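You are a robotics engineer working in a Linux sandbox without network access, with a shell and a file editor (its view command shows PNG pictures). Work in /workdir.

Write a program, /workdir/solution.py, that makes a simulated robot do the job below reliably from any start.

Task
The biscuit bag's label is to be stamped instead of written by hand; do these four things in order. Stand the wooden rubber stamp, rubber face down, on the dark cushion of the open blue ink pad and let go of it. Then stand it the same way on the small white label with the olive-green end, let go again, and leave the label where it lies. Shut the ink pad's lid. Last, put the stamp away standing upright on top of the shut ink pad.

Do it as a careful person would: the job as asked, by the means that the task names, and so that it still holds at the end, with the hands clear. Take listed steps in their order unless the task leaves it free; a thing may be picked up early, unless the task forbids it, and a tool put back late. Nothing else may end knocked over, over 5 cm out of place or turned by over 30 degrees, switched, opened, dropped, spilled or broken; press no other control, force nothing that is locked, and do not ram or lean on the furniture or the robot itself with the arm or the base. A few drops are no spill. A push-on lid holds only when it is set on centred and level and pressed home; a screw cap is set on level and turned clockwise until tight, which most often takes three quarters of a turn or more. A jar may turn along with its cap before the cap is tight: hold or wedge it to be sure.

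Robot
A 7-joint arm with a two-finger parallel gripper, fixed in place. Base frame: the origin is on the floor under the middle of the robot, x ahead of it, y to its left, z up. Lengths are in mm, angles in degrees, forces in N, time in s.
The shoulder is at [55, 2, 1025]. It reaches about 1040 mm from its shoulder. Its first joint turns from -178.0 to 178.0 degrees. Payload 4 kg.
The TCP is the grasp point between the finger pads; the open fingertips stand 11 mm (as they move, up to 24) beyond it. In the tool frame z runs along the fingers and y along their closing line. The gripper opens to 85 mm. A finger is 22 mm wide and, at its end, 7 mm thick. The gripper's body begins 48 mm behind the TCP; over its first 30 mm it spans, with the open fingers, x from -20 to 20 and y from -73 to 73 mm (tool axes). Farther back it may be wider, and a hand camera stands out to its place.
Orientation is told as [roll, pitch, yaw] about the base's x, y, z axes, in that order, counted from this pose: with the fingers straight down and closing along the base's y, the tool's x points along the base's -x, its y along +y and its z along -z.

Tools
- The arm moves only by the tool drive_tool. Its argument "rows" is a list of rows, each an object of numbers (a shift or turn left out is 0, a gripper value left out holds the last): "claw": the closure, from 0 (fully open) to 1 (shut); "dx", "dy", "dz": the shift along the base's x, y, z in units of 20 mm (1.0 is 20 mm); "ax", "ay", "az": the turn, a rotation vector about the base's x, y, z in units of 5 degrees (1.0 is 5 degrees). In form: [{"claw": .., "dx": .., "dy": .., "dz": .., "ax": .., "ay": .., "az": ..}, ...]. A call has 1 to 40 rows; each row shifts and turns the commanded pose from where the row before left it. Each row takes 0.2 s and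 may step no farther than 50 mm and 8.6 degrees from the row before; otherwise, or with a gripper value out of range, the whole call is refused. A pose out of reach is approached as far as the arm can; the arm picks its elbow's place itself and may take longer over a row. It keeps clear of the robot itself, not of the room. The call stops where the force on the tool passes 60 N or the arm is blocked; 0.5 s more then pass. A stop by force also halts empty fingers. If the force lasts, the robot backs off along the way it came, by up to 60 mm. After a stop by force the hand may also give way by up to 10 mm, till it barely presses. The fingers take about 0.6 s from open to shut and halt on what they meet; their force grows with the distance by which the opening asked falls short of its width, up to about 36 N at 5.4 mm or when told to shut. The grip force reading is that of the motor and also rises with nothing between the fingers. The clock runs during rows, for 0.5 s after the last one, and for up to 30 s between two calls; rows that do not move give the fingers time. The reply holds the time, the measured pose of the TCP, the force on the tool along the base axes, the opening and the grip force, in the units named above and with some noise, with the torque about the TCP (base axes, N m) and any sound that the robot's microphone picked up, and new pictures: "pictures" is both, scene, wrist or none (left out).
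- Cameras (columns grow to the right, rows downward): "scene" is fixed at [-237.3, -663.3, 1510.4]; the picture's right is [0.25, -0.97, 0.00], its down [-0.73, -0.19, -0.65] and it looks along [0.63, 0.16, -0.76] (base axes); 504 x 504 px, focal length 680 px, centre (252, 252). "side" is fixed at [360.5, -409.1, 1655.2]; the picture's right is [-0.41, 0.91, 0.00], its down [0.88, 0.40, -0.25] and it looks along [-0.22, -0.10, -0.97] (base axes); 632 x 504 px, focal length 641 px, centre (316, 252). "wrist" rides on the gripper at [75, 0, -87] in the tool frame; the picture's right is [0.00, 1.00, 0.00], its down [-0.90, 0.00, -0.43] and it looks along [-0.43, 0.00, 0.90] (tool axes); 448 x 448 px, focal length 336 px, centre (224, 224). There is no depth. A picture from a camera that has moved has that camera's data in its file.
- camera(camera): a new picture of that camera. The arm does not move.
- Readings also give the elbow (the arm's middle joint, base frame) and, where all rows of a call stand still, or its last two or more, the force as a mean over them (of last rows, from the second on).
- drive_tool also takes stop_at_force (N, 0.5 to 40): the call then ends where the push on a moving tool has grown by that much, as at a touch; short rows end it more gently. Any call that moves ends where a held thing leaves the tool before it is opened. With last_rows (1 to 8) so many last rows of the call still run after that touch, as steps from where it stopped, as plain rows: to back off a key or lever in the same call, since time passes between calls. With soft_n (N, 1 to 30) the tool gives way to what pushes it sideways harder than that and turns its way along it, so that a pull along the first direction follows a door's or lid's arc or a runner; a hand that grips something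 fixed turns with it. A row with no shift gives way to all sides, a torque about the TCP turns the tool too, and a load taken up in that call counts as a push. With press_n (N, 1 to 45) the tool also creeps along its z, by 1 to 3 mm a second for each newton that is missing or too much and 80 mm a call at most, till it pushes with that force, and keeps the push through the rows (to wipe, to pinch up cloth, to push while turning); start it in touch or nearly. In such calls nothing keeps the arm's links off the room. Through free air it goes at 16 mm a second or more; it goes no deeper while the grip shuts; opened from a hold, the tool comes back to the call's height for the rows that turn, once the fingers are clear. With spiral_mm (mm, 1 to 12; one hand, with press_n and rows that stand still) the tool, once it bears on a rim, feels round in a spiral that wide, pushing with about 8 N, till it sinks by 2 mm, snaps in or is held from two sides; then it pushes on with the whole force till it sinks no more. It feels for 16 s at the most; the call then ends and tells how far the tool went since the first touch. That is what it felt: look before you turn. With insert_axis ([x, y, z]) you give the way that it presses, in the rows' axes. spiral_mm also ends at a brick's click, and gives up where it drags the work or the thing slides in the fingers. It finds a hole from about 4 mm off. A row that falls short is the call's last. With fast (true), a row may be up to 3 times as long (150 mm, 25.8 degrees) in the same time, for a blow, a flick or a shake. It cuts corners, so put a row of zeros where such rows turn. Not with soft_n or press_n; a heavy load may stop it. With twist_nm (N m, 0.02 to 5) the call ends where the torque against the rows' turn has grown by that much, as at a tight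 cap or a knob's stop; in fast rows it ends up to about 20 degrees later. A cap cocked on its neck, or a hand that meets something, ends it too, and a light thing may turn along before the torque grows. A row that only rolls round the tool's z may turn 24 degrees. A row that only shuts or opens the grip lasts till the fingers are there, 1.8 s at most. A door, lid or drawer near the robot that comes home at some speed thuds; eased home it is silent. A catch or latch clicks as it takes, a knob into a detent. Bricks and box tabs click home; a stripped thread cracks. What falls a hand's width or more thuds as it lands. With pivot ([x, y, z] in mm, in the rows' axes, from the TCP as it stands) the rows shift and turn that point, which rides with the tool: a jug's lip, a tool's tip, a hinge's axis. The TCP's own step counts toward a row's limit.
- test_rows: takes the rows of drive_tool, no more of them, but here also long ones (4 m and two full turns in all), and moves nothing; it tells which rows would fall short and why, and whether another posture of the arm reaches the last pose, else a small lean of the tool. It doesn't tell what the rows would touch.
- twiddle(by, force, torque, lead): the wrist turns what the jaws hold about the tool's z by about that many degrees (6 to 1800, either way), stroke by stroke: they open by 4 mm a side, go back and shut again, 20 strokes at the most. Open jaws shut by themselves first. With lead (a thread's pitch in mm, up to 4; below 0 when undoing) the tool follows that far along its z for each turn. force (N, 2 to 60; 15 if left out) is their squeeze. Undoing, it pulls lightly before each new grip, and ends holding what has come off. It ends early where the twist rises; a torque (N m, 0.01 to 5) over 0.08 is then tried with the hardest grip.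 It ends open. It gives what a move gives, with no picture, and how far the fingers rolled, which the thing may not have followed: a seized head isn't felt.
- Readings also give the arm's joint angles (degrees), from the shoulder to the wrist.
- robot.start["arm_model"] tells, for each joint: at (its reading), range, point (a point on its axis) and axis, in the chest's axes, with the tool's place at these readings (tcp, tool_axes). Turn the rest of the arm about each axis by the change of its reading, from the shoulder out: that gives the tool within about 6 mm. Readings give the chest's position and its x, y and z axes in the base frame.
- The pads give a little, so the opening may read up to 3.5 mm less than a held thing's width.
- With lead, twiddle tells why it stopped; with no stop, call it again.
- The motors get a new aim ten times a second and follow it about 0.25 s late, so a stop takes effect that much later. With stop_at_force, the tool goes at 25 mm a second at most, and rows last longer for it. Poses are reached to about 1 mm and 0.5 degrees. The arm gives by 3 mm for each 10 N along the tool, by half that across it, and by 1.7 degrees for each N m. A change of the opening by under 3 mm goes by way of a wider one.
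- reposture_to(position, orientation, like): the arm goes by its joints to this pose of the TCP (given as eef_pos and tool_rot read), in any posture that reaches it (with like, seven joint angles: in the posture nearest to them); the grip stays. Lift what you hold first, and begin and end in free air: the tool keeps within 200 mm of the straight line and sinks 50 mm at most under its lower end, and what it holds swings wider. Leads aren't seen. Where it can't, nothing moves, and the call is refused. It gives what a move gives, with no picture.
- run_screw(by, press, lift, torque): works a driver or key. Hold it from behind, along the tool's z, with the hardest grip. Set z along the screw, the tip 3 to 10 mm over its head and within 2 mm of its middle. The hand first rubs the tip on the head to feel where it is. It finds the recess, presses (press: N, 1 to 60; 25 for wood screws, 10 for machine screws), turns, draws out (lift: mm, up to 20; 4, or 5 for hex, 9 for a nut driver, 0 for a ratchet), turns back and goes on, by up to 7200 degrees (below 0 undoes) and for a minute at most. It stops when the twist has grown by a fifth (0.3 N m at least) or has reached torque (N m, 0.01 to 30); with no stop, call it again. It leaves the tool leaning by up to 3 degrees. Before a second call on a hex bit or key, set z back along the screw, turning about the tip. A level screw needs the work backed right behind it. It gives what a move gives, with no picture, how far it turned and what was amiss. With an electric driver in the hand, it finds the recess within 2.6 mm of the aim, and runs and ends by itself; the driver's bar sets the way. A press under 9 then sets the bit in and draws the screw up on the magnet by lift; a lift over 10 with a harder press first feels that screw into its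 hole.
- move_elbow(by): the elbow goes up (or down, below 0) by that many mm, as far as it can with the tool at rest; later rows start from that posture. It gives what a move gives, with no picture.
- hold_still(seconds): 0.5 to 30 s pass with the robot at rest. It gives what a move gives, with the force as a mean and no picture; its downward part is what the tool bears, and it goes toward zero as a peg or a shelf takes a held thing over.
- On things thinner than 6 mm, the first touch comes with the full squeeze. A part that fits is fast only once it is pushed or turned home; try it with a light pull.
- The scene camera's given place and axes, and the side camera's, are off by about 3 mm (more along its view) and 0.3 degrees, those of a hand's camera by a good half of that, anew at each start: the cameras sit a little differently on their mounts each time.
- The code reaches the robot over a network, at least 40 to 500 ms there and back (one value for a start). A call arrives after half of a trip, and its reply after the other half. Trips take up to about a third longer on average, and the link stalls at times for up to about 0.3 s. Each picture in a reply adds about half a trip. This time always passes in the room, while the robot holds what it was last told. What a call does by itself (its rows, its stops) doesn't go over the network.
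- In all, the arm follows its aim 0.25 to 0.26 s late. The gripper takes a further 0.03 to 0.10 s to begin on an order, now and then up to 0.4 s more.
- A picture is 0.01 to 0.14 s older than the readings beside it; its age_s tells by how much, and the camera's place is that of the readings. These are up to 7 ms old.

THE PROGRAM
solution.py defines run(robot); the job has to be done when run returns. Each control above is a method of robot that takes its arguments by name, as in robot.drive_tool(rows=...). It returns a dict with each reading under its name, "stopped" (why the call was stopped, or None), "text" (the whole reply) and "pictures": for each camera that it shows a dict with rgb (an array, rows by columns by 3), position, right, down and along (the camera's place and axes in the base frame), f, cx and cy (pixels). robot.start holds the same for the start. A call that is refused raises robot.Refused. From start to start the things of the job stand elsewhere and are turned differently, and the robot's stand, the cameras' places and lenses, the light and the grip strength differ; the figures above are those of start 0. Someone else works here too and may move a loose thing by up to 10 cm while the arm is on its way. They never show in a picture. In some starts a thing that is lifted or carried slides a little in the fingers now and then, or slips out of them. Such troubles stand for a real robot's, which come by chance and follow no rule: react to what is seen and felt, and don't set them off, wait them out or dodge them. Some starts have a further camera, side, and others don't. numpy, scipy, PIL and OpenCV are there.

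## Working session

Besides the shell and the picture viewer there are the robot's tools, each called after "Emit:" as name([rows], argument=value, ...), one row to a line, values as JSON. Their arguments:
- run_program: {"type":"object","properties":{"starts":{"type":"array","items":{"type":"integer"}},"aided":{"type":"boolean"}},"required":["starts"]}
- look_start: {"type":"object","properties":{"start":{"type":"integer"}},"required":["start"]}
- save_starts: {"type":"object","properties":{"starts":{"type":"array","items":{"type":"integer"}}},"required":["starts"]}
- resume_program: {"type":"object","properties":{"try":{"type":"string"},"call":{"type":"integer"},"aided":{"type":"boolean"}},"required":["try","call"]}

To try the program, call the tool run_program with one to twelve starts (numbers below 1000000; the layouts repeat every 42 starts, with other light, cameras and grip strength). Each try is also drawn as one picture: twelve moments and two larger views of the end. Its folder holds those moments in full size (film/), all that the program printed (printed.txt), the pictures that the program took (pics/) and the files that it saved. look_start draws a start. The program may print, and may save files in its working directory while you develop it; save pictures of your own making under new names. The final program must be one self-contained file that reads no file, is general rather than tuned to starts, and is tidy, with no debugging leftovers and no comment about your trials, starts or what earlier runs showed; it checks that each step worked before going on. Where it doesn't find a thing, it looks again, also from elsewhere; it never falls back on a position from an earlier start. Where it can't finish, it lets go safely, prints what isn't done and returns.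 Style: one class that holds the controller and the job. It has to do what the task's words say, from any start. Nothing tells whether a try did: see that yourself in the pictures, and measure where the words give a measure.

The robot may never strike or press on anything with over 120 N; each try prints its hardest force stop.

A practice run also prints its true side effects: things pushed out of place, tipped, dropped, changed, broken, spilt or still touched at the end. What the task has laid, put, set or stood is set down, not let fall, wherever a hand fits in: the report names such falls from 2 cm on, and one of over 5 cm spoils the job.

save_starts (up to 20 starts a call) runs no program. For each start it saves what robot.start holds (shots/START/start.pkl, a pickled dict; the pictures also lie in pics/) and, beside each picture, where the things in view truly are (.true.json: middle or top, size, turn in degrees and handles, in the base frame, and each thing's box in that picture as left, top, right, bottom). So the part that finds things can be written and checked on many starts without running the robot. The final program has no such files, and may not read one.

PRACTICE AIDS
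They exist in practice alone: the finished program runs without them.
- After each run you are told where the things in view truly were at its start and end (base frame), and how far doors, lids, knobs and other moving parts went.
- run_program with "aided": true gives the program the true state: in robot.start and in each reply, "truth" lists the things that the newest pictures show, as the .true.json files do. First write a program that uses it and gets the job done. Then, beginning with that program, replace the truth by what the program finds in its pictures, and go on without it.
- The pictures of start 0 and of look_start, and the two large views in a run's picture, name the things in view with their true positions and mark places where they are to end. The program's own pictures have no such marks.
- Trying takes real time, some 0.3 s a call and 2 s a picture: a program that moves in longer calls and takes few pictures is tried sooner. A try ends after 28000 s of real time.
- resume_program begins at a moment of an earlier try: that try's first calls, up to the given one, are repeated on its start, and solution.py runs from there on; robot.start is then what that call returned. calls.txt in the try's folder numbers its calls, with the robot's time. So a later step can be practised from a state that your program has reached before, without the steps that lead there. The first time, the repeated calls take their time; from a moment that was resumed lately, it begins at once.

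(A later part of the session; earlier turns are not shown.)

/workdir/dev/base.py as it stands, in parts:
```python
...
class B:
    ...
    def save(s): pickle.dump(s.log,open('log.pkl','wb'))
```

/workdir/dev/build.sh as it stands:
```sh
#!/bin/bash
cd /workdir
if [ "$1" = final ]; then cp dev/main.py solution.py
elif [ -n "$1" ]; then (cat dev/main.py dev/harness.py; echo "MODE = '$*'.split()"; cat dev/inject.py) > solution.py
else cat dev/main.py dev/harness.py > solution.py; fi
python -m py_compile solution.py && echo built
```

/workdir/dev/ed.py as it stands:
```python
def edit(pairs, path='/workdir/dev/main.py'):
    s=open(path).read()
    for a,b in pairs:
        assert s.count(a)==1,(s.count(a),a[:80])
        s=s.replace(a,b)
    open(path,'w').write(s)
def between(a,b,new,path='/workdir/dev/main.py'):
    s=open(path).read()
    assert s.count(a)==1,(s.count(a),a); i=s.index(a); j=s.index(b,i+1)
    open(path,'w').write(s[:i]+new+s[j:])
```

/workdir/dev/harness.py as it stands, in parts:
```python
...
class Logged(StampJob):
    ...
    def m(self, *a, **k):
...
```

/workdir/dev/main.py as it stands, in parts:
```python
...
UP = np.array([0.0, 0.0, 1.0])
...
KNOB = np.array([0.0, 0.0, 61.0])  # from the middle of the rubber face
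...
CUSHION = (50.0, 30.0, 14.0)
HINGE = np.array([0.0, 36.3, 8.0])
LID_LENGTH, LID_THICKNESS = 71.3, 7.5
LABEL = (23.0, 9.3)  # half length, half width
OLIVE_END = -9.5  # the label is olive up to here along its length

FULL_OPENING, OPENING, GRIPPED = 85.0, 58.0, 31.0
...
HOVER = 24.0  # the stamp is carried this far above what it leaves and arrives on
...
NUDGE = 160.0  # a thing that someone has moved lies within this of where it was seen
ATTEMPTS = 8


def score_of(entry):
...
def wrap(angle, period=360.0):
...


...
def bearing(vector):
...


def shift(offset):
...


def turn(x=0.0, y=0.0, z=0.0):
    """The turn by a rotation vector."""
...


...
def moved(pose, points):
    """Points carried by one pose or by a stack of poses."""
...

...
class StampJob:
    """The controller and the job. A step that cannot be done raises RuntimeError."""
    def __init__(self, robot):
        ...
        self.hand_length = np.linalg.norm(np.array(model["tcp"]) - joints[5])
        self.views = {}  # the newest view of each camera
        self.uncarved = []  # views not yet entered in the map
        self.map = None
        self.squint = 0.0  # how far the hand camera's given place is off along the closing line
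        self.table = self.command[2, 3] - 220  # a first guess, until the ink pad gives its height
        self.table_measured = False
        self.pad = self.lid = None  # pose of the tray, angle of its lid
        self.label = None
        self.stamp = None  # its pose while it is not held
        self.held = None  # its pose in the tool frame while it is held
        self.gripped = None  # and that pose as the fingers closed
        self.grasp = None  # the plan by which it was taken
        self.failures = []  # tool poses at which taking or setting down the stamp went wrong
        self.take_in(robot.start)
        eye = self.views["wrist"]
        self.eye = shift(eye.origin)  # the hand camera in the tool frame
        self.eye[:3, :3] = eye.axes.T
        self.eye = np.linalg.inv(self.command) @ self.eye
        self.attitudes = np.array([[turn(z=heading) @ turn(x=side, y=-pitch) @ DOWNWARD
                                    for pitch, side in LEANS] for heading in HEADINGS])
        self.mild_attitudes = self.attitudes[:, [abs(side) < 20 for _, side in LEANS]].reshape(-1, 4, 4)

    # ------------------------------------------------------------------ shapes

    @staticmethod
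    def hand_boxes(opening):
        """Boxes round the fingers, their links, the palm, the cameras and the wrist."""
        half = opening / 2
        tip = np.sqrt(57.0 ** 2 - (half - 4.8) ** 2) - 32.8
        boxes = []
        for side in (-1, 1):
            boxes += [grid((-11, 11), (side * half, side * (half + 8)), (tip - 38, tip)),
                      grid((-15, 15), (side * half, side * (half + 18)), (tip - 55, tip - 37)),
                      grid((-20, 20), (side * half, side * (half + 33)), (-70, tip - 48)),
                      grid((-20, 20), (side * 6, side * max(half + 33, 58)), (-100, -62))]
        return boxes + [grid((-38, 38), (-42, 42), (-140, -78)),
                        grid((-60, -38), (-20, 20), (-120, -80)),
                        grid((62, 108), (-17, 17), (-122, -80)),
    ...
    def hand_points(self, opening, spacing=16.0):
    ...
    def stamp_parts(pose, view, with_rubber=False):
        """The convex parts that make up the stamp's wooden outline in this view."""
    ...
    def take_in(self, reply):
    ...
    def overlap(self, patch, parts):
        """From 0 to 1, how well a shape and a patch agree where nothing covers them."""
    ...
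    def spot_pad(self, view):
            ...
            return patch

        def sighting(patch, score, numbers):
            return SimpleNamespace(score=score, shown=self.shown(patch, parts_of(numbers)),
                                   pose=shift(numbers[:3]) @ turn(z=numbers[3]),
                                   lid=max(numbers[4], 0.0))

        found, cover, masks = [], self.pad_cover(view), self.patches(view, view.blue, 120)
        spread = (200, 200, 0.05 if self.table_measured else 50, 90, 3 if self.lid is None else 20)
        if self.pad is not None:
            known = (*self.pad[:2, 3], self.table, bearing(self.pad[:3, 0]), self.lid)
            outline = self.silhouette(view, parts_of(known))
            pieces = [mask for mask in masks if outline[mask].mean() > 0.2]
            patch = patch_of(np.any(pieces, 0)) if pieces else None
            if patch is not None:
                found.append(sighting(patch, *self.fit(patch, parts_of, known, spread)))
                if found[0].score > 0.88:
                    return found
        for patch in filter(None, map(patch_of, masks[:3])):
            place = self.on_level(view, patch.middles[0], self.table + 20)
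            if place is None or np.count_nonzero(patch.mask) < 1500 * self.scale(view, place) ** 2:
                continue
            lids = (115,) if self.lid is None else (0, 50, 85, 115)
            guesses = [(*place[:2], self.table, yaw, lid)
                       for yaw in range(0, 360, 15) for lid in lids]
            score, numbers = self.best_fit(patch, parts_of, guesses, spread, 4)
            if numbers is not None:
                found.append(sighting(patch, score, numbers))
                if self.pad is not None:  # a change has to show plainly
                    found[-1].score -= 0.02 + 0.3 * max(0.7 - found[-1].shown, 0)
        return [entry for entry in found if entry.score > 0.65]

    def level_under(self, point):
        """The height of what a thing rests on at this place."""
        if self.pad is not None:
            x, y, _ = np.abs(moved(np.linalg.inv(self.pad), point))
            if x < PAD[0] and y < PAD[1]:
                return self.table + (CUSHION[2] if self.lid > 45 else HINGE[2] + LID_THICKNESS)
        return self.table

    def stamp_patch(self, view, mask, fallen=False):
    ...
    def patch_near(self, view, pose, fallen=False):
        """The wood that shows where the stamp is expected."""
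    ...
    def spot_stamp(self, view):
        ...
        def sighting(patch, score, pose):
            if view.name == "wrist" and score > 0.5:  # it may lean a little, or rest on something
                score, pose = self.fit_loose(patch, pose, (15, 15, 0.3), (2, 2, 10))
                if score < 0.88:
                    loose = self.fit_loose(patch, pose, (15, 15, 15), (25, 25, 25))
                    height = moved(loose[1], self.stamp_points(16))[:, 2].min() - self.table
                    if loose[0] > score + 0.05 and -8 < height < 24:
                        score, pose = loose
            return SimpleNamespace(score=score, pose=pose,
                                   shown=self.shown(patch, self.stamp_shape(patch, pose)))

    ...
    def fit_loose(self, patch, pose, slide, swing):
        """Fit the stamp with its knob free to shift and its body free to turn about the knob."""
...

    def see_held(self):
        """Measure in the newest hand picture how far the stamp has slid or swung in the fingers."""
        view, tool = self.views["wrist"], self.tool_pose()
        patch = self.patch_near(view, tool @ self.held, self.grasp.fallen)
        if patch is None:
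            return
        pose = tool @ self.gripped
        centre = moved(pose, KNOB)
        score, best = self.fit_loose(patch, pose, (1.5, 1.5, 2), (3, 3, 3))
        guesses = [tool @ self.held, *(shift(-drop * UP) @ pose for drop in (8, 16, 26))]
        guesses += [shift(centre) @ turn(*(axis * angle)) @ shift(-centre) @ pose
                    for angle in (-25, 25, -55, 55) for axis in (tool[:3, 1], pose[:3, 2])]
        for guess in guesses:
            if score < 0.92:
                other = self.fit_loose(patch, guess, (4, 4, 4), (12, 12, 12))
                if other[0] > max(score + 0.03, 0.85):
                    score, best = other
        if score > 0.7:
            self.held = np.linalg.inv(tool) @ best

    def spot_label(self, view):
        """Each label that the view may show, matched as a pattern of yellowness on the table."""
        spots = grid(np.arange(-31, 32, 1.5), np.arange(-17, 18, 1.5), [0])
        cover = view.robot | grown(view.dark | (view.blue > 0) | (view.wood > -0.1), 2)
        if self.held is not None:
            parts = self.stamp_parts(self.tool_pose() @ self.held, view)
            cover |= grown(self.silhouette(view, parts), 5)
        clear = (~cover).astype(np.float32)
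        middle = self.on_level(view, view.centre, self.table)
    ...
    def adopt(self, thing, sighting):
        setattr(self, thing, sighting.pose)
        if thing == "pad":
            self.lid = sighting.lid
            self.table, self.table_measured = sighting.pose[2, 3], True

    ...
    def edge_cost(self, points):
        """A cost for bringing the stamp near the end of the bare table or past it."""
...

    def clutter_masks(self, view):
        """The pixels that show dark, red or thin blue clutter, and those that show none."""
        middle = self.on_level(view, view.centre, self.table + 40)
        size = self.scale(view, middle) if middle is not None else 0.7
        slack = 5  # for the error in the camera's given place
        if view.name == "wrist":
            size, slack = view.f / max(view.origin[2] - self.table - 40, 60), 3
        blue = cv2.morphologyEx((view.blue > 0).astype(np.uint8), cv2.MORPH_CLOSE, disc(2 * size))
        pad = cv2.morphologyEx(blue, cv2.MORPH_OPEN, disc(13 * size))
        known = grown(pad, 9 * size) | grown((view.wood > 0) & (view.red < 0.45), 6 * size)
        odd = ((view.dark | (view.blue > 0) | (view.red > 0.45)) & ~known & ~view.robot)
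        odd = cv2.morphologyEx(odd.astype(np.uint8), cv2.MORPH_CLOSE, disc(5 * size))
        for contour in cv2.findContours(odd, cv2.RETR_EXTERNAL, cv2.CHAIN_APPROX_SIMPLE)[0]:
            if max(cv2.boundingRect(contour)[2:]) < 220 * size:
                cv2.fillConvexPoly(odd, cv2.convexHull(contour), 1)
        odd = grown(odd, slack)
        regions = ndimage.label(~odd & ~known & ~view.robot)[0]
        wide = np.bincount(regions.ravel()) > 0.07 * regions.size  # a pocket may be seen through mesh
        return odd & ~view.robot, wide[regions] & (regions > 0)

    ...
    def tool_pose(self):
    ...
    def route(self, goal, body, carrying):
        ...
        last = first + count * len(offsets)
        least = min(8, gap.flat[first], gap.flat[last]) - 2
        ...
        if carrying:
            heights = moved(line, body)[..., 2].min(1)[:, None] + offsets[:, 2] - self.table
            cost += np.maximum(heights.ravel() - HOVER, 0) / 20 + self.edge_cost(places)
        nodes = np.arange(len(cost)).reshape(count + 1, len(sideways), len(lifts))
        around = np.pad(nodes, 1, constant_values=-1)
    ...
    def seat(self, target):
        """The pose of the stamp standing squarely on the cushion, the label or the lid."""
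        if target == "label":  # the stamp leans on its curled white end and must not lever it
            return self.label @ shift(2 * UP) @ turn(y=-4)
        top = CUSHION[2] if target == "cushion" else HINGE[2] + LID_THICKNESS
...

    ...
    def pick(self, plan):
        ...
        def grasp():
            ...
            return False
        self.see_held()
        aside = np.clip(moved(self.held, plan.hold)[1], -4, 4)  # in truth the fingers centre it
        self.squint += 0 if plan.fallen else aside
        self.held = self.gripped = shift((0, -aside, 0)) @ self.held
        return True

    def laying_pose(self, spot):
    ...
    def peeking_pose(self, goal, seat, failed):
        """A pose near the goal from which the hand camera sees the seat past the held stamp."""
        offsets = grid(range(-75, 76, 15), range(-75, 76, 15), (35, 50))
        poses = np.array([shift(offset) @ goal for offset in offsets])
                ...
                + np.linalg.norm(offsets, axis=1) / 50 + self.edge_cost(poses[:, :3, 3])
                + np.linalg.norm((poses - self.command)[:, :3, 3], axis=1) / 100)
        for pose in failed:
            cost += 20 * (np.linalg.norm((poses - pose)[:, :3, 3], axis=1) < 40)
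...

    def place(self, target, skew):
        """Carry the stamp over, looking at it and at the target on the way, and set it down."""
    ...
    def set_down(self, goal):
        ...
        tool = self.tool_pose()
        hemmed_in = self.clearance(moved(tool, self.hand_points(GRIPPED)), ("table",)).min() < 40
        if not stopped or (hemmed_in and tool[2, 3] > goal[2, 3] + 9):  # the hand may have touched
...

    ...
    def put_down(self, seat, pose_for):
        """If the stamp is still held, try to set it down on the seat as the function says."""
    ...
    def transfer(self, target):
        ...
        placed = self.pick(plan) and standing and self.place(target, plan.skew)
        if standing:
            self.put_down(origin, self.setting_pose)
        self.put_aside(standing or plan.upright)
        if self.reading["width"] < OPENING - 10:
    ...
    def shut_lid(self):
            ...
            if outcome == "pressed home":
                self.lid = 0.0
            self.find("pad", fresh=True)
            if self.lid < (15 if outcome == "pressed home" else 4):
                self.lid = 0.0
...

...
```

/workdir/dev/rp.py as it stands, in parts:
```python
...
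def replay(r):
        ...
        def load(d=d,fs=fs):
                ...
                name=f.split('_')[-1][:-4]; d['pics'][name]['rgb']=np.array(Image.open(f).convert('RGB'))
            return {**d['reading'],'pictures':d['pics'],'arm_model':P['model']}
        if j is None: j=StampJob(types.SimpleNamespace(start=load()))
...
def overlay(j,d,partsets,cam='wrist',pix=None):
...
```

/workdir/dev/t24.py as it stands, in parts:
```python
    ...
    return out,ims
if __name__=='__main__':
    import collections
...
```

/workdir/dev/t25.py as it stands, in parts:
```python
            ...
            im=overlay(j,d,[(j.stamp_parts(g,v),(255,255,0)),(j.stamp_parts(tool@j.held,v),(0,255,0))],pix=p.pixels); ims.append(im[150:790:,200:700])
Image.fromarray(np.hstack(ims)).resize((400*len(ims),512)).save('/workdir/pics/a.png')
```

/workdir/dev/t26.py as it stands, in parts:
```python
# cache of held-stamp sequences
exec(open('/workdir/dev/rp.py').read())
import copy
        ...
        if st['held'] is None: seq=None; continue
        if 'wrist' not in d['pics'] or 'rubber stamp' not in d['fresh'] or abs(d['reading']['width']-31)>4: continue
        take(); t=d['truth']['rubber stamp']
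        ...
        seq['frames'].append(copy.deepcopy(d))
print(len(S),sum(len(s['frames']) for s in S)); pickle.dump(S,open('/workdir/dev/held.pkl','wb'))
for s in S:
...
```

```bash
cd /workdir; cat > dev/t27.py <<'EOF'
exec(open('/workdir/dev/rp.py').read())
from multiprocessing import Pool
S=pickle.load(open('/workdir/dev/held.pkl','rb'))
def run_seq(s,show=None):
    out=[]; j=None
    for i,d in enumerate(s['frames']):
        rep={**d['reading'],'pictures':d['pics'],'arm_model':s['model']}
        if j is None:
            j=StampJob(types.SimpleNamespace(start=rep))
            for a,v in d['state'].items(): setattr(j,a,v)
            j.grasp=SimpleNamespace(fallen=False,hold=KNOB,width=31)
        j.take_in(rep); j.uncarved=[]
        j.note_grip() if i==0 else j.see_held()
        t=d['truth']['rubber stamp']; p=j.tool_pose()@j.held; v=j.views['wrist']
        if i==0: j.take_in(rep); v=j.views['wrist']
        pa=j.patch_near(v,p)
        e=moved(p,np.array([0,0,39.]))-t['centre']; tl=np.degrees(np.arccos(min(p[2,2],1)))-t['tilt']
        out.append((*e,tl,wrap(bearing(p[:3,0])-t['yaw'],180),j.overlap(pa,j.stamp_parts(p,v)) if pa else 0,j.table-750))
        if show is not None and i==show:
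            im=overlay(j,d,[(j.stamp_parts(p,v),(0,255,0))],pix=pa.pixels); up=lambda m: cv2.resize(m.astype(np.uint8),None,fx=2,fy=2)>0
            im[up(~pa.clear),2]=160; im[up(pa.mask&~pa.core),1]=160; im[up(pa.core),0]=160; return im[150:790,200:700]
    return out
if __name__=='__main__':
    cv2.setNumThreads(1)
    if len(sys.argv)>1:
        ims=[run_seq([s for s in S if s['name']==a.split(':')[0]][0],int(a.split(':')[1])) for a in sys.argv[1:]]
        Image.fromarray(np.hstack(ims)).resize((300*len(ims),384)).save('/workdir/pics/a.png'); sys.exit()
    R=Pool(2).map(run_seq,S,1); A=np.array(sum(R,[])); A[:,2]-=A[:,6]
    xy=np.hypot(A[:,0],A[:,1]); P=[50,90,99,100]
    print('xy',np.percentile(xy,P).round(1),'z-table',np.percentile(abs(A[:,2]),P).round(1),'tilt',np.percentile(abs(A[:,3]),P).round(1),'yaw',np.percentile(abs(A[:,4]),P).round(1),'score',np.percentile(A[:,5],[1,10,50]).round(2))
    for s,r in zip(S,R):
        r=np.array(r); b=(np.hypot(r[:,0],r[:,1])>5)|(abs(r[:,2]-r[:,6])>6)|(abs(r[:,3])>7)
        if b.any(): i=np.flatnonzero(b)[0]; print(s['name'],f'{b.sum()}/{len(b)} first {i}',r[i].round(1).tolist())
EOF
cd dev; cat > /tmp/e.py <<'EOF'
from ed import *
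edit([('''        self.see_held()
        aside = np.clip(moved(self.held, plan.hold)[1], -4, 4)  # in truth the fingers centre it
        self.squint += 0 if plan.fallen else aside
        self.held = self.gripped = shift((0, -aside, 0)) @ self.held
        return True
''','''        self.note_grip()
        return True

    def note_grip(self):
        """Measure how the stamp has come to sit in the fingers."""
        self.see_held()
        aside = np.clip(moved(self.held, self.grasp.hold)[1], -4, 4)  # in truth they centre it
        self.squint += 0 if self.grasp.fallen else aside
        self.held = self.gripped = shift((0, -aside, 0)) @ self.held
''')])
EOF
PYTHONPATH=. python /tmp/e.py; cd ..; export OMP_NUM_THREADS=1 OPENBLAS_NUM_THREADS=1; time python dev/t27.py; python dev/t27.py 031_873_49:0 031_873_49:1 031_870_39:0 031_870_39:2 026_854_37:1
```

```text
xy [1.7 4.1 5.4 6.2] z-table [ 1.2  3.9 11.5 12.6] tilt [0.9 2.4 5.3 6.7] yaw [0.4 1.2 2.4 3. ] score [0.86 0.93 0.96]
025_840_39 10/10 first 0 [-1.4, -1.6, 10.4, -0.6, -0.4, 0.9, 1.0]
025_842_7 1/3 first 0 [5.3, -0.0, 2.3, 1.0, -0.3, 1.0, 2.3]
025_851_39 1/3 first 2 [3.4, -0.3, 8.2, -2.7, -1.2, 1.0, 1.4]
029_852_108 1/3 first 2 [0.8, 1.1, 5.4, -3.4, 0.1, 0.9, -0.6]
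031_866_10 1/3 first 1 [2.2, 4.6, -1.0, -0.9, -0.6, 0.9, -2.1]
031_866_16 3/3 first 0 [5.4, 1.6, -0.2, 2.7, -0.1, 0.9, -2.1]
031_866_39 1/3 first 0 [5.6, 2.1, -1.0, -2.7, 0.3, 1.0, -2.1]
031_870_39 8/11 first 2 [0.7, 2.7, 3.9, 2.3, 1.4, 0.9, -3.9]
031_873_49 5/7 first 1 [3.7, 3.7, 9.6, 3.7, -0.6, 1.0, -0.4]
real	1m0.569s
user	1m51.404s
sys	0m1.941s
```

View /workdir/pics/a.png

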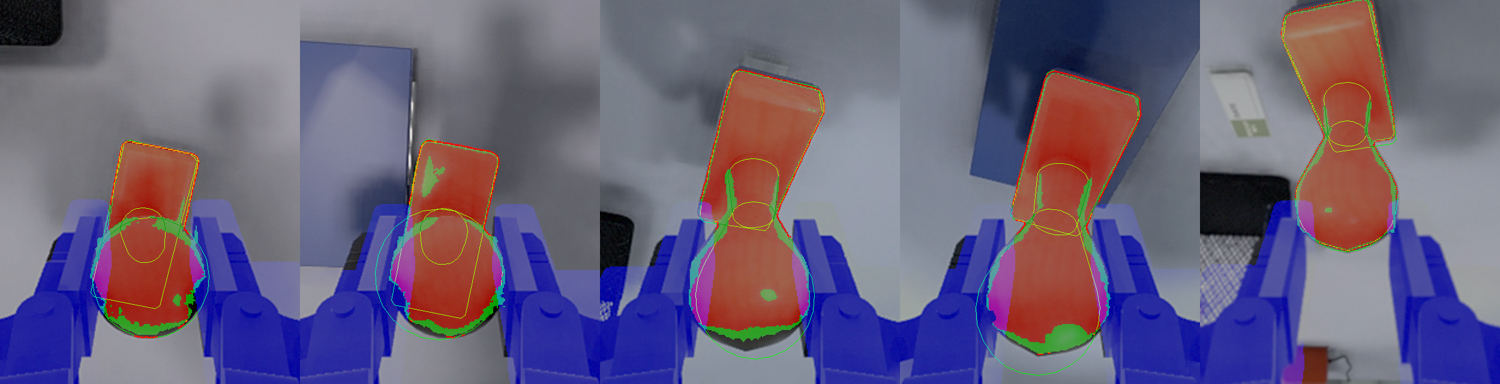

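```bash
cd /workdir/dev; cat > /tmp/e.py <<'EOF'
from ed import *
between('    def see_held(self','    def spot_label(','''    def see_held(self, play=PLAY):
        """Measure in the newest hand picture how far the stamp has swung about its knob or slid
        down in the fingers. Otherwise the knob shifts by no more than about the play."""
        view, tool = self.views["wrist"], self.tool_pose()
        patch = self.patch_near(view, tool @ self.held, self.grasp.fallen)
        if patch is None:
            return
        pose = tool @ self.gripped
        centre = moved(pose, KNOB)
        score, best = self.fit_loose(patch, pose, (play,) * 3, (SW,) * 3)
        guesses = [(shift(-drop * UP) @ pose, 2.0) for drop in (8, 16, 26)]
        guesses += [(shift(centre) @ turn(*(axis * angle)) @ shift(-centre) @ pose, play)
                    for angle in (-25, 25, -55, 55) for axis in (tool[:3, 1], pose[:3, 2])]
        for guess, loose in [(tool @ self.held, play), *guesses]:
            if score < 0.92:
                other = self.fit_loose(patch, guess, (loose,) * 3, (12, 12, 12))
                risen = moved(other[1], KNOB)[2] > centre[2] + 3
                if other[0] > max(score + 0.03, 0.85) and not risen:
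                    score, best = other
        if score > 0.7:
            self.held = np.linalg.inv(tool) @ best

''')
edit([('''        self.see_held()
        aside =''','''        self.see_held(play=PLAY1)
        aside ='''),('ATTEMPTS = 8\n','ATTEMPTS = 8\nimport os; PLAY, PLAY1, SW = eval(os.environ["P"])\n')])
EOF
PYTHONPATH=. python /tmp/e.py; cd ..; export OMP_NUM_THREADS=1 OPENBLAS_NUM_THREADS=1; for p in 0.25,1.5,3 0.25,0.6,3 0.1,0.6,1 0.1,0.3,3; do echo == $p; P=$p python dev/t27.py; done
```

```text
== 0.25,1.5,3
xy [ 1.6  4.3  6.5 10.7] z-table [0.9 2.3 3.6 5.6] tilt [0.9 2.2 3.9 4.9] yaw [0.5 1.5 2.8 3.7] score [0.86 0.93 0.96]
025_842_7 3/3 first 0 [5.3, -0.0, 2.3, 1.0, -0.3, 1.0, 2.3]
025_842_13 1/3 first 1 [7.2, -7.9, -3.3, 3.0, -3.1, 1.0, 2.3]
028_852_20 1/3 first 2 [-4.7, 2.2, 0.4, -1.0, 0.6, 1.0, -0.6]
031_866_10 1/3 first 1 [2.3, 4.8, -1.6, -1.0, -0.5, 1.0, -2.1]
031_866_16 3/3 first 0 [5.5, 1.6, -0.3, 2.6, -0.1, 0.9, -2.1]
031_866_39 2/3 first 0 [5.8, 2.0, -1.2, -2.5, 0.2, 1.0, -2.1]
031_870_39 9/11 first 0 [4.8, 1.5, -0.8, 3.5, 0.3, 0.9, -3.9]
== 0.25,0.6,3
xy [ 1.8  4.7  8.4 11. ] z-table [ 0.6  1.6  3.  12.6] tilt [1.2 2.4 4.1 7.7] yaw [0.5 1.6 3.4 4.6] score [0.86 0.94 0.96]
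025_842_7 2/3 first 0 [5.1, 0.3, 2.8, 1.8, -0.1, 0.9, 2.3]
025_842_13 1/3 first 1 [7.4, -8.1, -3.5, 3.2, -3.1, 1.0, 2.3]
025_849_10 1/3 first 1 [0.3, 1.3, -5.1, 2.6, -1.4, 1.0, 2.8]
028_852_20 2/3 first 0 [-4.9, 1.4, -0.0, 2.0, 1.0, 1.0, -0.6]
029_865_41 1/3 first 1 [5.2, -0.4, -3.1, -1.6, -1.2, 1.0, -1.8]
031_866_10 3/3 first 0 [4.7, 1.9, -2.2, 1.1, -0.2, 1.0, -2.1]
031_866_16 3/3 first 0 [6.1, 1.6, -0.9, 2.6, -0.2, 0.9, -2.1]
031_866_39 3/3 first 0 [7.3, 2.0, -2.6, -1.3, 0.2, 1.0, -2.1]
031_867_42 1/4 first 0 [3.6, 3.6, -0.3, 1.0, 0.1, 1.0, -0.4]
031_870_39 11/11 first 0 [6.2, 2.2, -3.8, 3.6, -0.5, 1.0, -3.9]
031_873_49 1/7 first 2 [-1.8, 0.4, -13.0, 7.7, -1.8, 0.9, -0.4]
== 0.1,0.6,1
xy [1.8 4.6 8.4 8.7] z-table [0.6 1.6 2.8 7.8] tilt [1.2 2.1 4.  5.3] yaw [0.5 1.9 4.4 5.5] score [0.86 0.93 0.96]
025_849_10 2/3 first 1 [0.4, 1.3, -5.1, 2.6, -1.4, 1.0, 2.8]
028_852_20 2/3 first 0 [-4.9, 1.4, -0.1, 2.0, 1.5, 1.0, -0.6]
029_865_41 1/3 first 1 [5.2, -0.3, -3.3, -1.6, -1.5, 1.0, -1.8]
031_866_10 3/3 first 0 [4.7, 1.9, -2.2, 0.9, 0.4, 1.0, -2.1]
031_866_16 3/3 first 0 [6.2, 1.6, -1.0, 2.3, -0.4, 0.9, -2.1]
031_866_39 3/3 first 0 [7.4, 2.0, -2.6, -1.3, 0.0, 1.0, -2.1]
031_870_39 11/11 first 0 [6.1, 2.1, -4.2, 2.2, -1.2, 1.0, -3.9]
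== 0.1,0.3,3
xy [ 2.   4.7  9.1 11. ] z-table [0.6 1.8 5.  9.6] tilt [ 1.3  2.5  3.5 10.6] yaw [0.6 1.9 4.3 5.7] score [0.86 0.93 0.96]
025_842_13 1/3 first 1 [7.4, -8.2, -3.6, 3.2, -3.1, 1.0, 2.3]
025_849_10 2/3 first 1 [-0.4, 1.7, -5.1, 2.6, -1.4, 1.0, 2.8]
028_852_20 2/3 first 0 [-5.0, 1.2, -0.1, 2.5, 1.2, 1.0, -0.6]
029_865_41 2/3 first 1 [5.3, -0.5, -3.3, -1.3, -1.3, 1.0, -1.8]
031_866_10 3/3 first 0 [5.0, 1.7, -2.1, 0.6, -0.3, 1.0, -2.1]
031_866_16 3/3 first 0 [6.4, 1.6, -1.2, 2.5, -0.3, 1.0, -2.1]
031_866_39 3/3 first 0 [7.6, 2.1, -3.0, -1.3, 0.1, 1.0, -2.1]
031_867_42 1/4 first 0 [3.6, 3.7, -0.3, 1.1, 0.2, 1.0, -0.4]
031_870_39 11/11 first 0 [6.5, 2.2, -5.3, 1.9, -1.5, 1.0, -3.9]
031_873_49 1/7 first 5 [-2.3, -2.2, -9.9, 10.6, -1.7, 0.9, -0.4]
```

```bash
cd /workdir; cat > dev/t28.py <<'EOF'
# true placement errors
import sys,pickle,numpy as np,os
E={'cushion':[],'label':[],'lid':[]}
for run in sys.argv[1:]:
    if not os.path.exists(run+'/dump.pkl'): continue
    D=pickle.load(open(run+'/dump.pkl','rb'))['dump']; was=False
    for d in D:
        h=d['state']['held'] is not None
        if was and not h and 'rubber stamp' in d['fresh']:
            t=d['truth']; s=t['rubber stamp']
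            for k,n in (('label','sticky label'),('cushion','ink pad')):
                e=np.subtract(s['centre'],t[n]['centre'])
                if np.hypot(*e[:2])<30 and s['tilt']<15:
                    a=np.radians(t[n]['yaw']); l=(e[0]*np.cos(a)+e[1]*np.sin(a),-e[0]*np.sin(a)+e[1]*np.cos(a))
                    if k=='cushion' and t['ink pad lid']['now']<10: k='lid'
                    E[k].append((*l,(s['yaw']-t[n]['yaw']+90)%180-90,s['tilt']))
        was=h
for k,v in E.items():
    v=np.array(v); print(k,len(v),'mean',v.mean(0).round(1),'sd',v.std(0).round(1),'max',abs(v).max(0).round(1))
print(np.round(E['label']).astype(int).tolist())
EOF
python dev/t28.py runs/02[5-9]_* runs/031_*; export P=0.25,1.5,3; python dev/t27.py 025_842_13:0 025_842_13:1 025_842_13:2 031_866_39:0 025_849_10:1
```

```text
cushion 39 mean [0.2 1.  0.6 0. ] sd [ 1.2  1.9 10.7  0. ] max [ 2.9  5.  42.   0. ]
label 32 mean [-2.8  0.2 -3.4  3.8] sd [ 2.2  4.2 17.   0.7] max [ 8.6 19.8 90.   4. ]
lid 26 mean [-0.1 -0.1 -2.8  0. ] sd [1.5 1.6 8.  0. ] max [ 4.6  4.1 29.   0. ]
[[-2, -3, 1, 4], [2, -7, -90, 0], [-4, 2, -1, 4], [-1, -1, 1, 4], [-5, 0, 1, 4], [-2, 1, 0, 4], [-3, 2, 0, 4], [-3, 1, -1, 4], [-3, -2, -1, 4], [-3, -2, 0, 4], [-4, 2, -1, 4], [-4, 3, 0, 4], [-5, 0, 0, 4], [-3, -1, 1, 4], [-5, 3, 0, 4], [-1, -2, 0, 4], [-3, 1, 1, 4], [-3, -2, 1, 4], [-3, 1, -1, 4], [-2, 2, 0, 4], [-4, -2, -1, 4], [3, 20, -35, 4], [-3, -1, 0, 4], [0, -1, 0, 4], [-6, -4, -1, 4], [-4, 0, 0, 4], [-1, 0, -1, 4], [-1, 0, 0, 4], [-9, -7, 17, 3], [-2, 2, 0, 4], [-5, 0, 0, 4], [-1, 1, 0, 4]]
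```

View /workdir/pics/a.png

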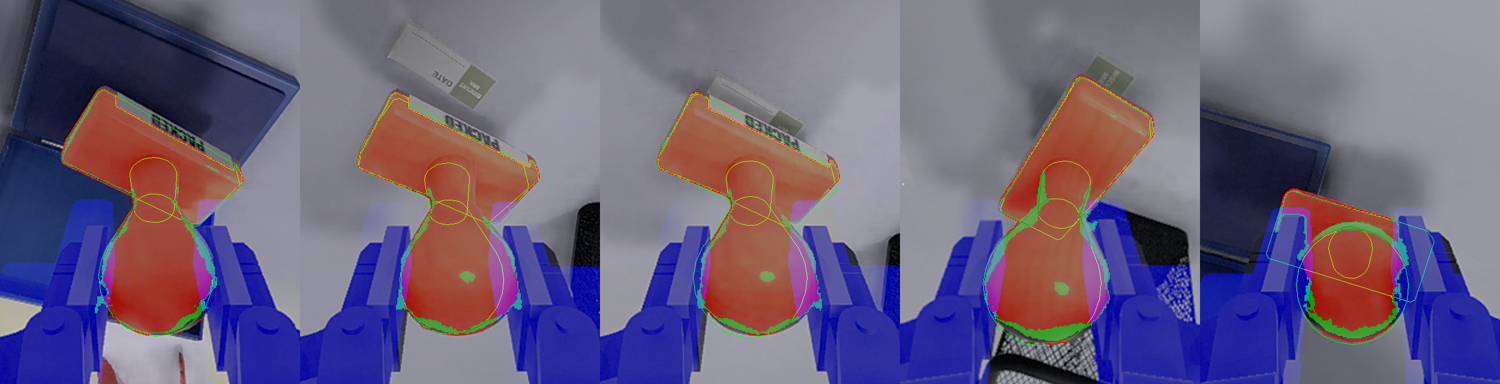

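View /workdir/runs/031_start869/pics/000_wrist.png

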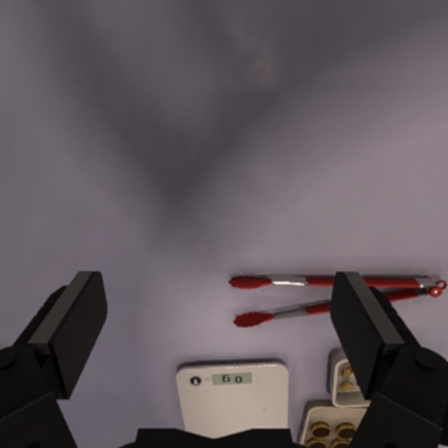

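```bash
cd /workdir/dev; cat > /tmp/e.py <<'EOF'
from ed import *
between('    def see_held(self','    def spot_label(','''    def see_held(self, play=0.25):
        """Measure in the newest hand picture how far the stamp has swung about its knob or slid
        down in the fingers. Otherwise the knob shifts by no more than about the play."""
        view, tool = self.views["wrist"], self.tool_pose()
        patch = self.patch_near(view, tool @ self.held, self.grasp.fallen)
        if patch is None:
            return
        pose = tool @ self.gripped
        centre = moved(pose, KNOB)
        score, best = self.fit_loose(patch, pose, (play, play, play), (3, 3, 3))
        guesses = [tool @ self.held, *(shift(-drop * UP) @ pose for drop in (8, 16, 26))]
        guesses += [shift(centre) @ turn(*(axis * angle)) @ shift(-centre) @ pose
                    for angle in (-25, 25, -55, 55) for axis in (tool[:3, 1], pose[:3, 2])]
        for guess in guesses:
            if score < 0.92:
                other = self.fit_loose(patch, guess, (play, play, 3), (12, 12, 12))
                risen = moved(other[1], KNOB)[2] > centre[2] + 3
                if other[0] > max(score + 0.03, 0.85) and not risen:
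                    score, best = other
        if score > 0.7:
            self.held = np.linalg.inv(tool) @ best

''')
edit([('play=PLAY1','play=1.5'),('import os; PLAY, PLAY1, SW = eval(os.environ["P"])\n',''),
('''        self.label = None
''','''        self.shut = False  # the lid has been seen shut
        self.label = None
'''),
('''        spread = (200, 200, 0.05 if self.table_measured else 50, 90, 3 if self.lid is None else 20)
''','''        spread = (200, 200, 0.05 if self.table_measured else 50, 90,
                  3 if self.lid is None else 0.05 if self.shut else 20)
        lids, yaws = (115,) if self.lid is None else (0, 50, 85, 115), np.arange(0, 360, 15)
        if self.shut:  # it looks the same when turned half round
            lids, yaws = (0,), bearing(self.pad[:3, 0]) + np.arange(-75, 90, 15)
'''),
('''            lids = (115,) if self.lid is None else (0, 50, 85, 115)
            guesses = [(*place[:2], self.table, yaw, lid)
                       for yaw in range(0, 360, 15) for lid in lids]
''','''            guesses = [(*place[:2], self.table, yaw, lid) for yaw in yaws for lid in lids]
'''),
('''                self.lid = 0.0
                return
''','''                self.lid, self.shut = 0.0, True
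                return
'''),
('''            self.table, self.table_measured''','''            self.table, self.table_measured'''),
('''self.hand_points(GRIPPED)), ("table",)).min() < 40''','''self.hand_points(GRIPPED)), ("table",)).min() < 22'''),
('''        if standing:
            self.put_down(origin, self.setting_pose)
''','''        if standing and target != "lid":  # the label is not to be stamped twice
            self.put_down(origin, self.setting_pose)
'''),
('''                return self.table + (CUSHION[2] if self.lid > 45 else HINGE[2] + LID_THICKNESS)
        return self.table
''','''                return self.table + (CUSHION[2] if self.lid > 45 else HINGE[2] + LID_THICKNESS)
        return self.table
'''),
('''            if view.name == "wrist" and score > 0.5:  # it may lean a little, or rest on something
''','''            if self.label is not None and np.linalg.norm((pose - self.label)[:2, 3]) < LABEL[0]:
                pose = shift(CURL * UP) @ pose
            if view.name == "wrist" and score > 0.5:  # it may lean a little, or rest on something
'''),
('''OLIVE_END =''','''CURL = 2.0  # the label's curled end holds the stamp up by this much
OLIVE_END ='''),
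('''self.label @ shift(2 * UP) @ turn(y=-4)''','''self.label @ shift(CURL * UP) @ turn(y=-4)'''),
])
EOF
PYTHONPATH=. python /tmp/e.py; cd ..; export OMP_NUM_THREADS=1 OPENBLAS_NUM_THREADS=1; python dev/t27.py
```

```text
xy [1.6 4.3 6.4 6.9] z-table [0.9 2.3 3.7 8.4] tilt [0.9 2.5 4.4 5.8] yaw [0.5 1.5 2.7 3.7] score [0.86 0.93 0.96]
025_842_7 3/3 first 0 [5.3, -0.0, 2.3, 1.0, -0.3, 1.0, 2.3]
028_852_20 1/3 first 2 [-4.7, 2.2, 0.4, -1.0, 0.6, 1.0, -0.6]
031_866_10 1/3 first 1 [2.3, 4.8, -1.6, -1.0, -0.5, 1.0, -2.1]
031_866_16 3/3 first 0 [5.5, 1.6, -0.3, 2.6, -0.1, 0.9, -2.1]
031_866_39 2/3 first 0 [5.8, 2.0, -1.2, -2.5, 0.2, 1.0, -2.1]
031_870_39 9/11 first 0 [4.8, 1.5, -0.8, 3.5, 0.3, 0.9, -3.9]
031_873_49 1/7 first 2 [-1.2, 0.4, -8.8, 2.5, 0.0, 0.9, -0.4]
```

```bash
cd /workdir/dev; cat > /tmp/e.py <<'EOF'
from ed import *
edit([
('''            cost += np.maximum(heights.ravel() - HOVER, 0) / 20 + self.edge_cost(places)
''','''            cost += self.fall_cost(heights.ravel()) + self.edge_cost(places)
'''),
('''    def clutter_masks(self''','''    @staticmethod
    def fall_cost(heights):
        """A cost for carrying the stamp so high that it would topple if it slipped."""
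        return np.maximum(heights - HOVER, 0) / 20 + np.clip((heights - 38) / 8, 0, 3) ** 2

    def clutter_masks(self'''),
('''range(-75, 76, 15), (35, 50))''','''range(-75, 76, 15), (HOVER, 36, 50))'''),
('''                + np.linalg.norm((poses - self.command)[:, :3, 3], axis=1) / 100)
''','''                + self.fall_cost(seat[2, 3] + offsets[:, 2] - self.table)
                + np.linalg.norm((poses - self.command)[:, :3, 3], axis=1) / 100)
'''),
])
EOF
PYTHONPATH=. python /tmp/e.py; cd ..; dev/build.sh
```

```text
built
```

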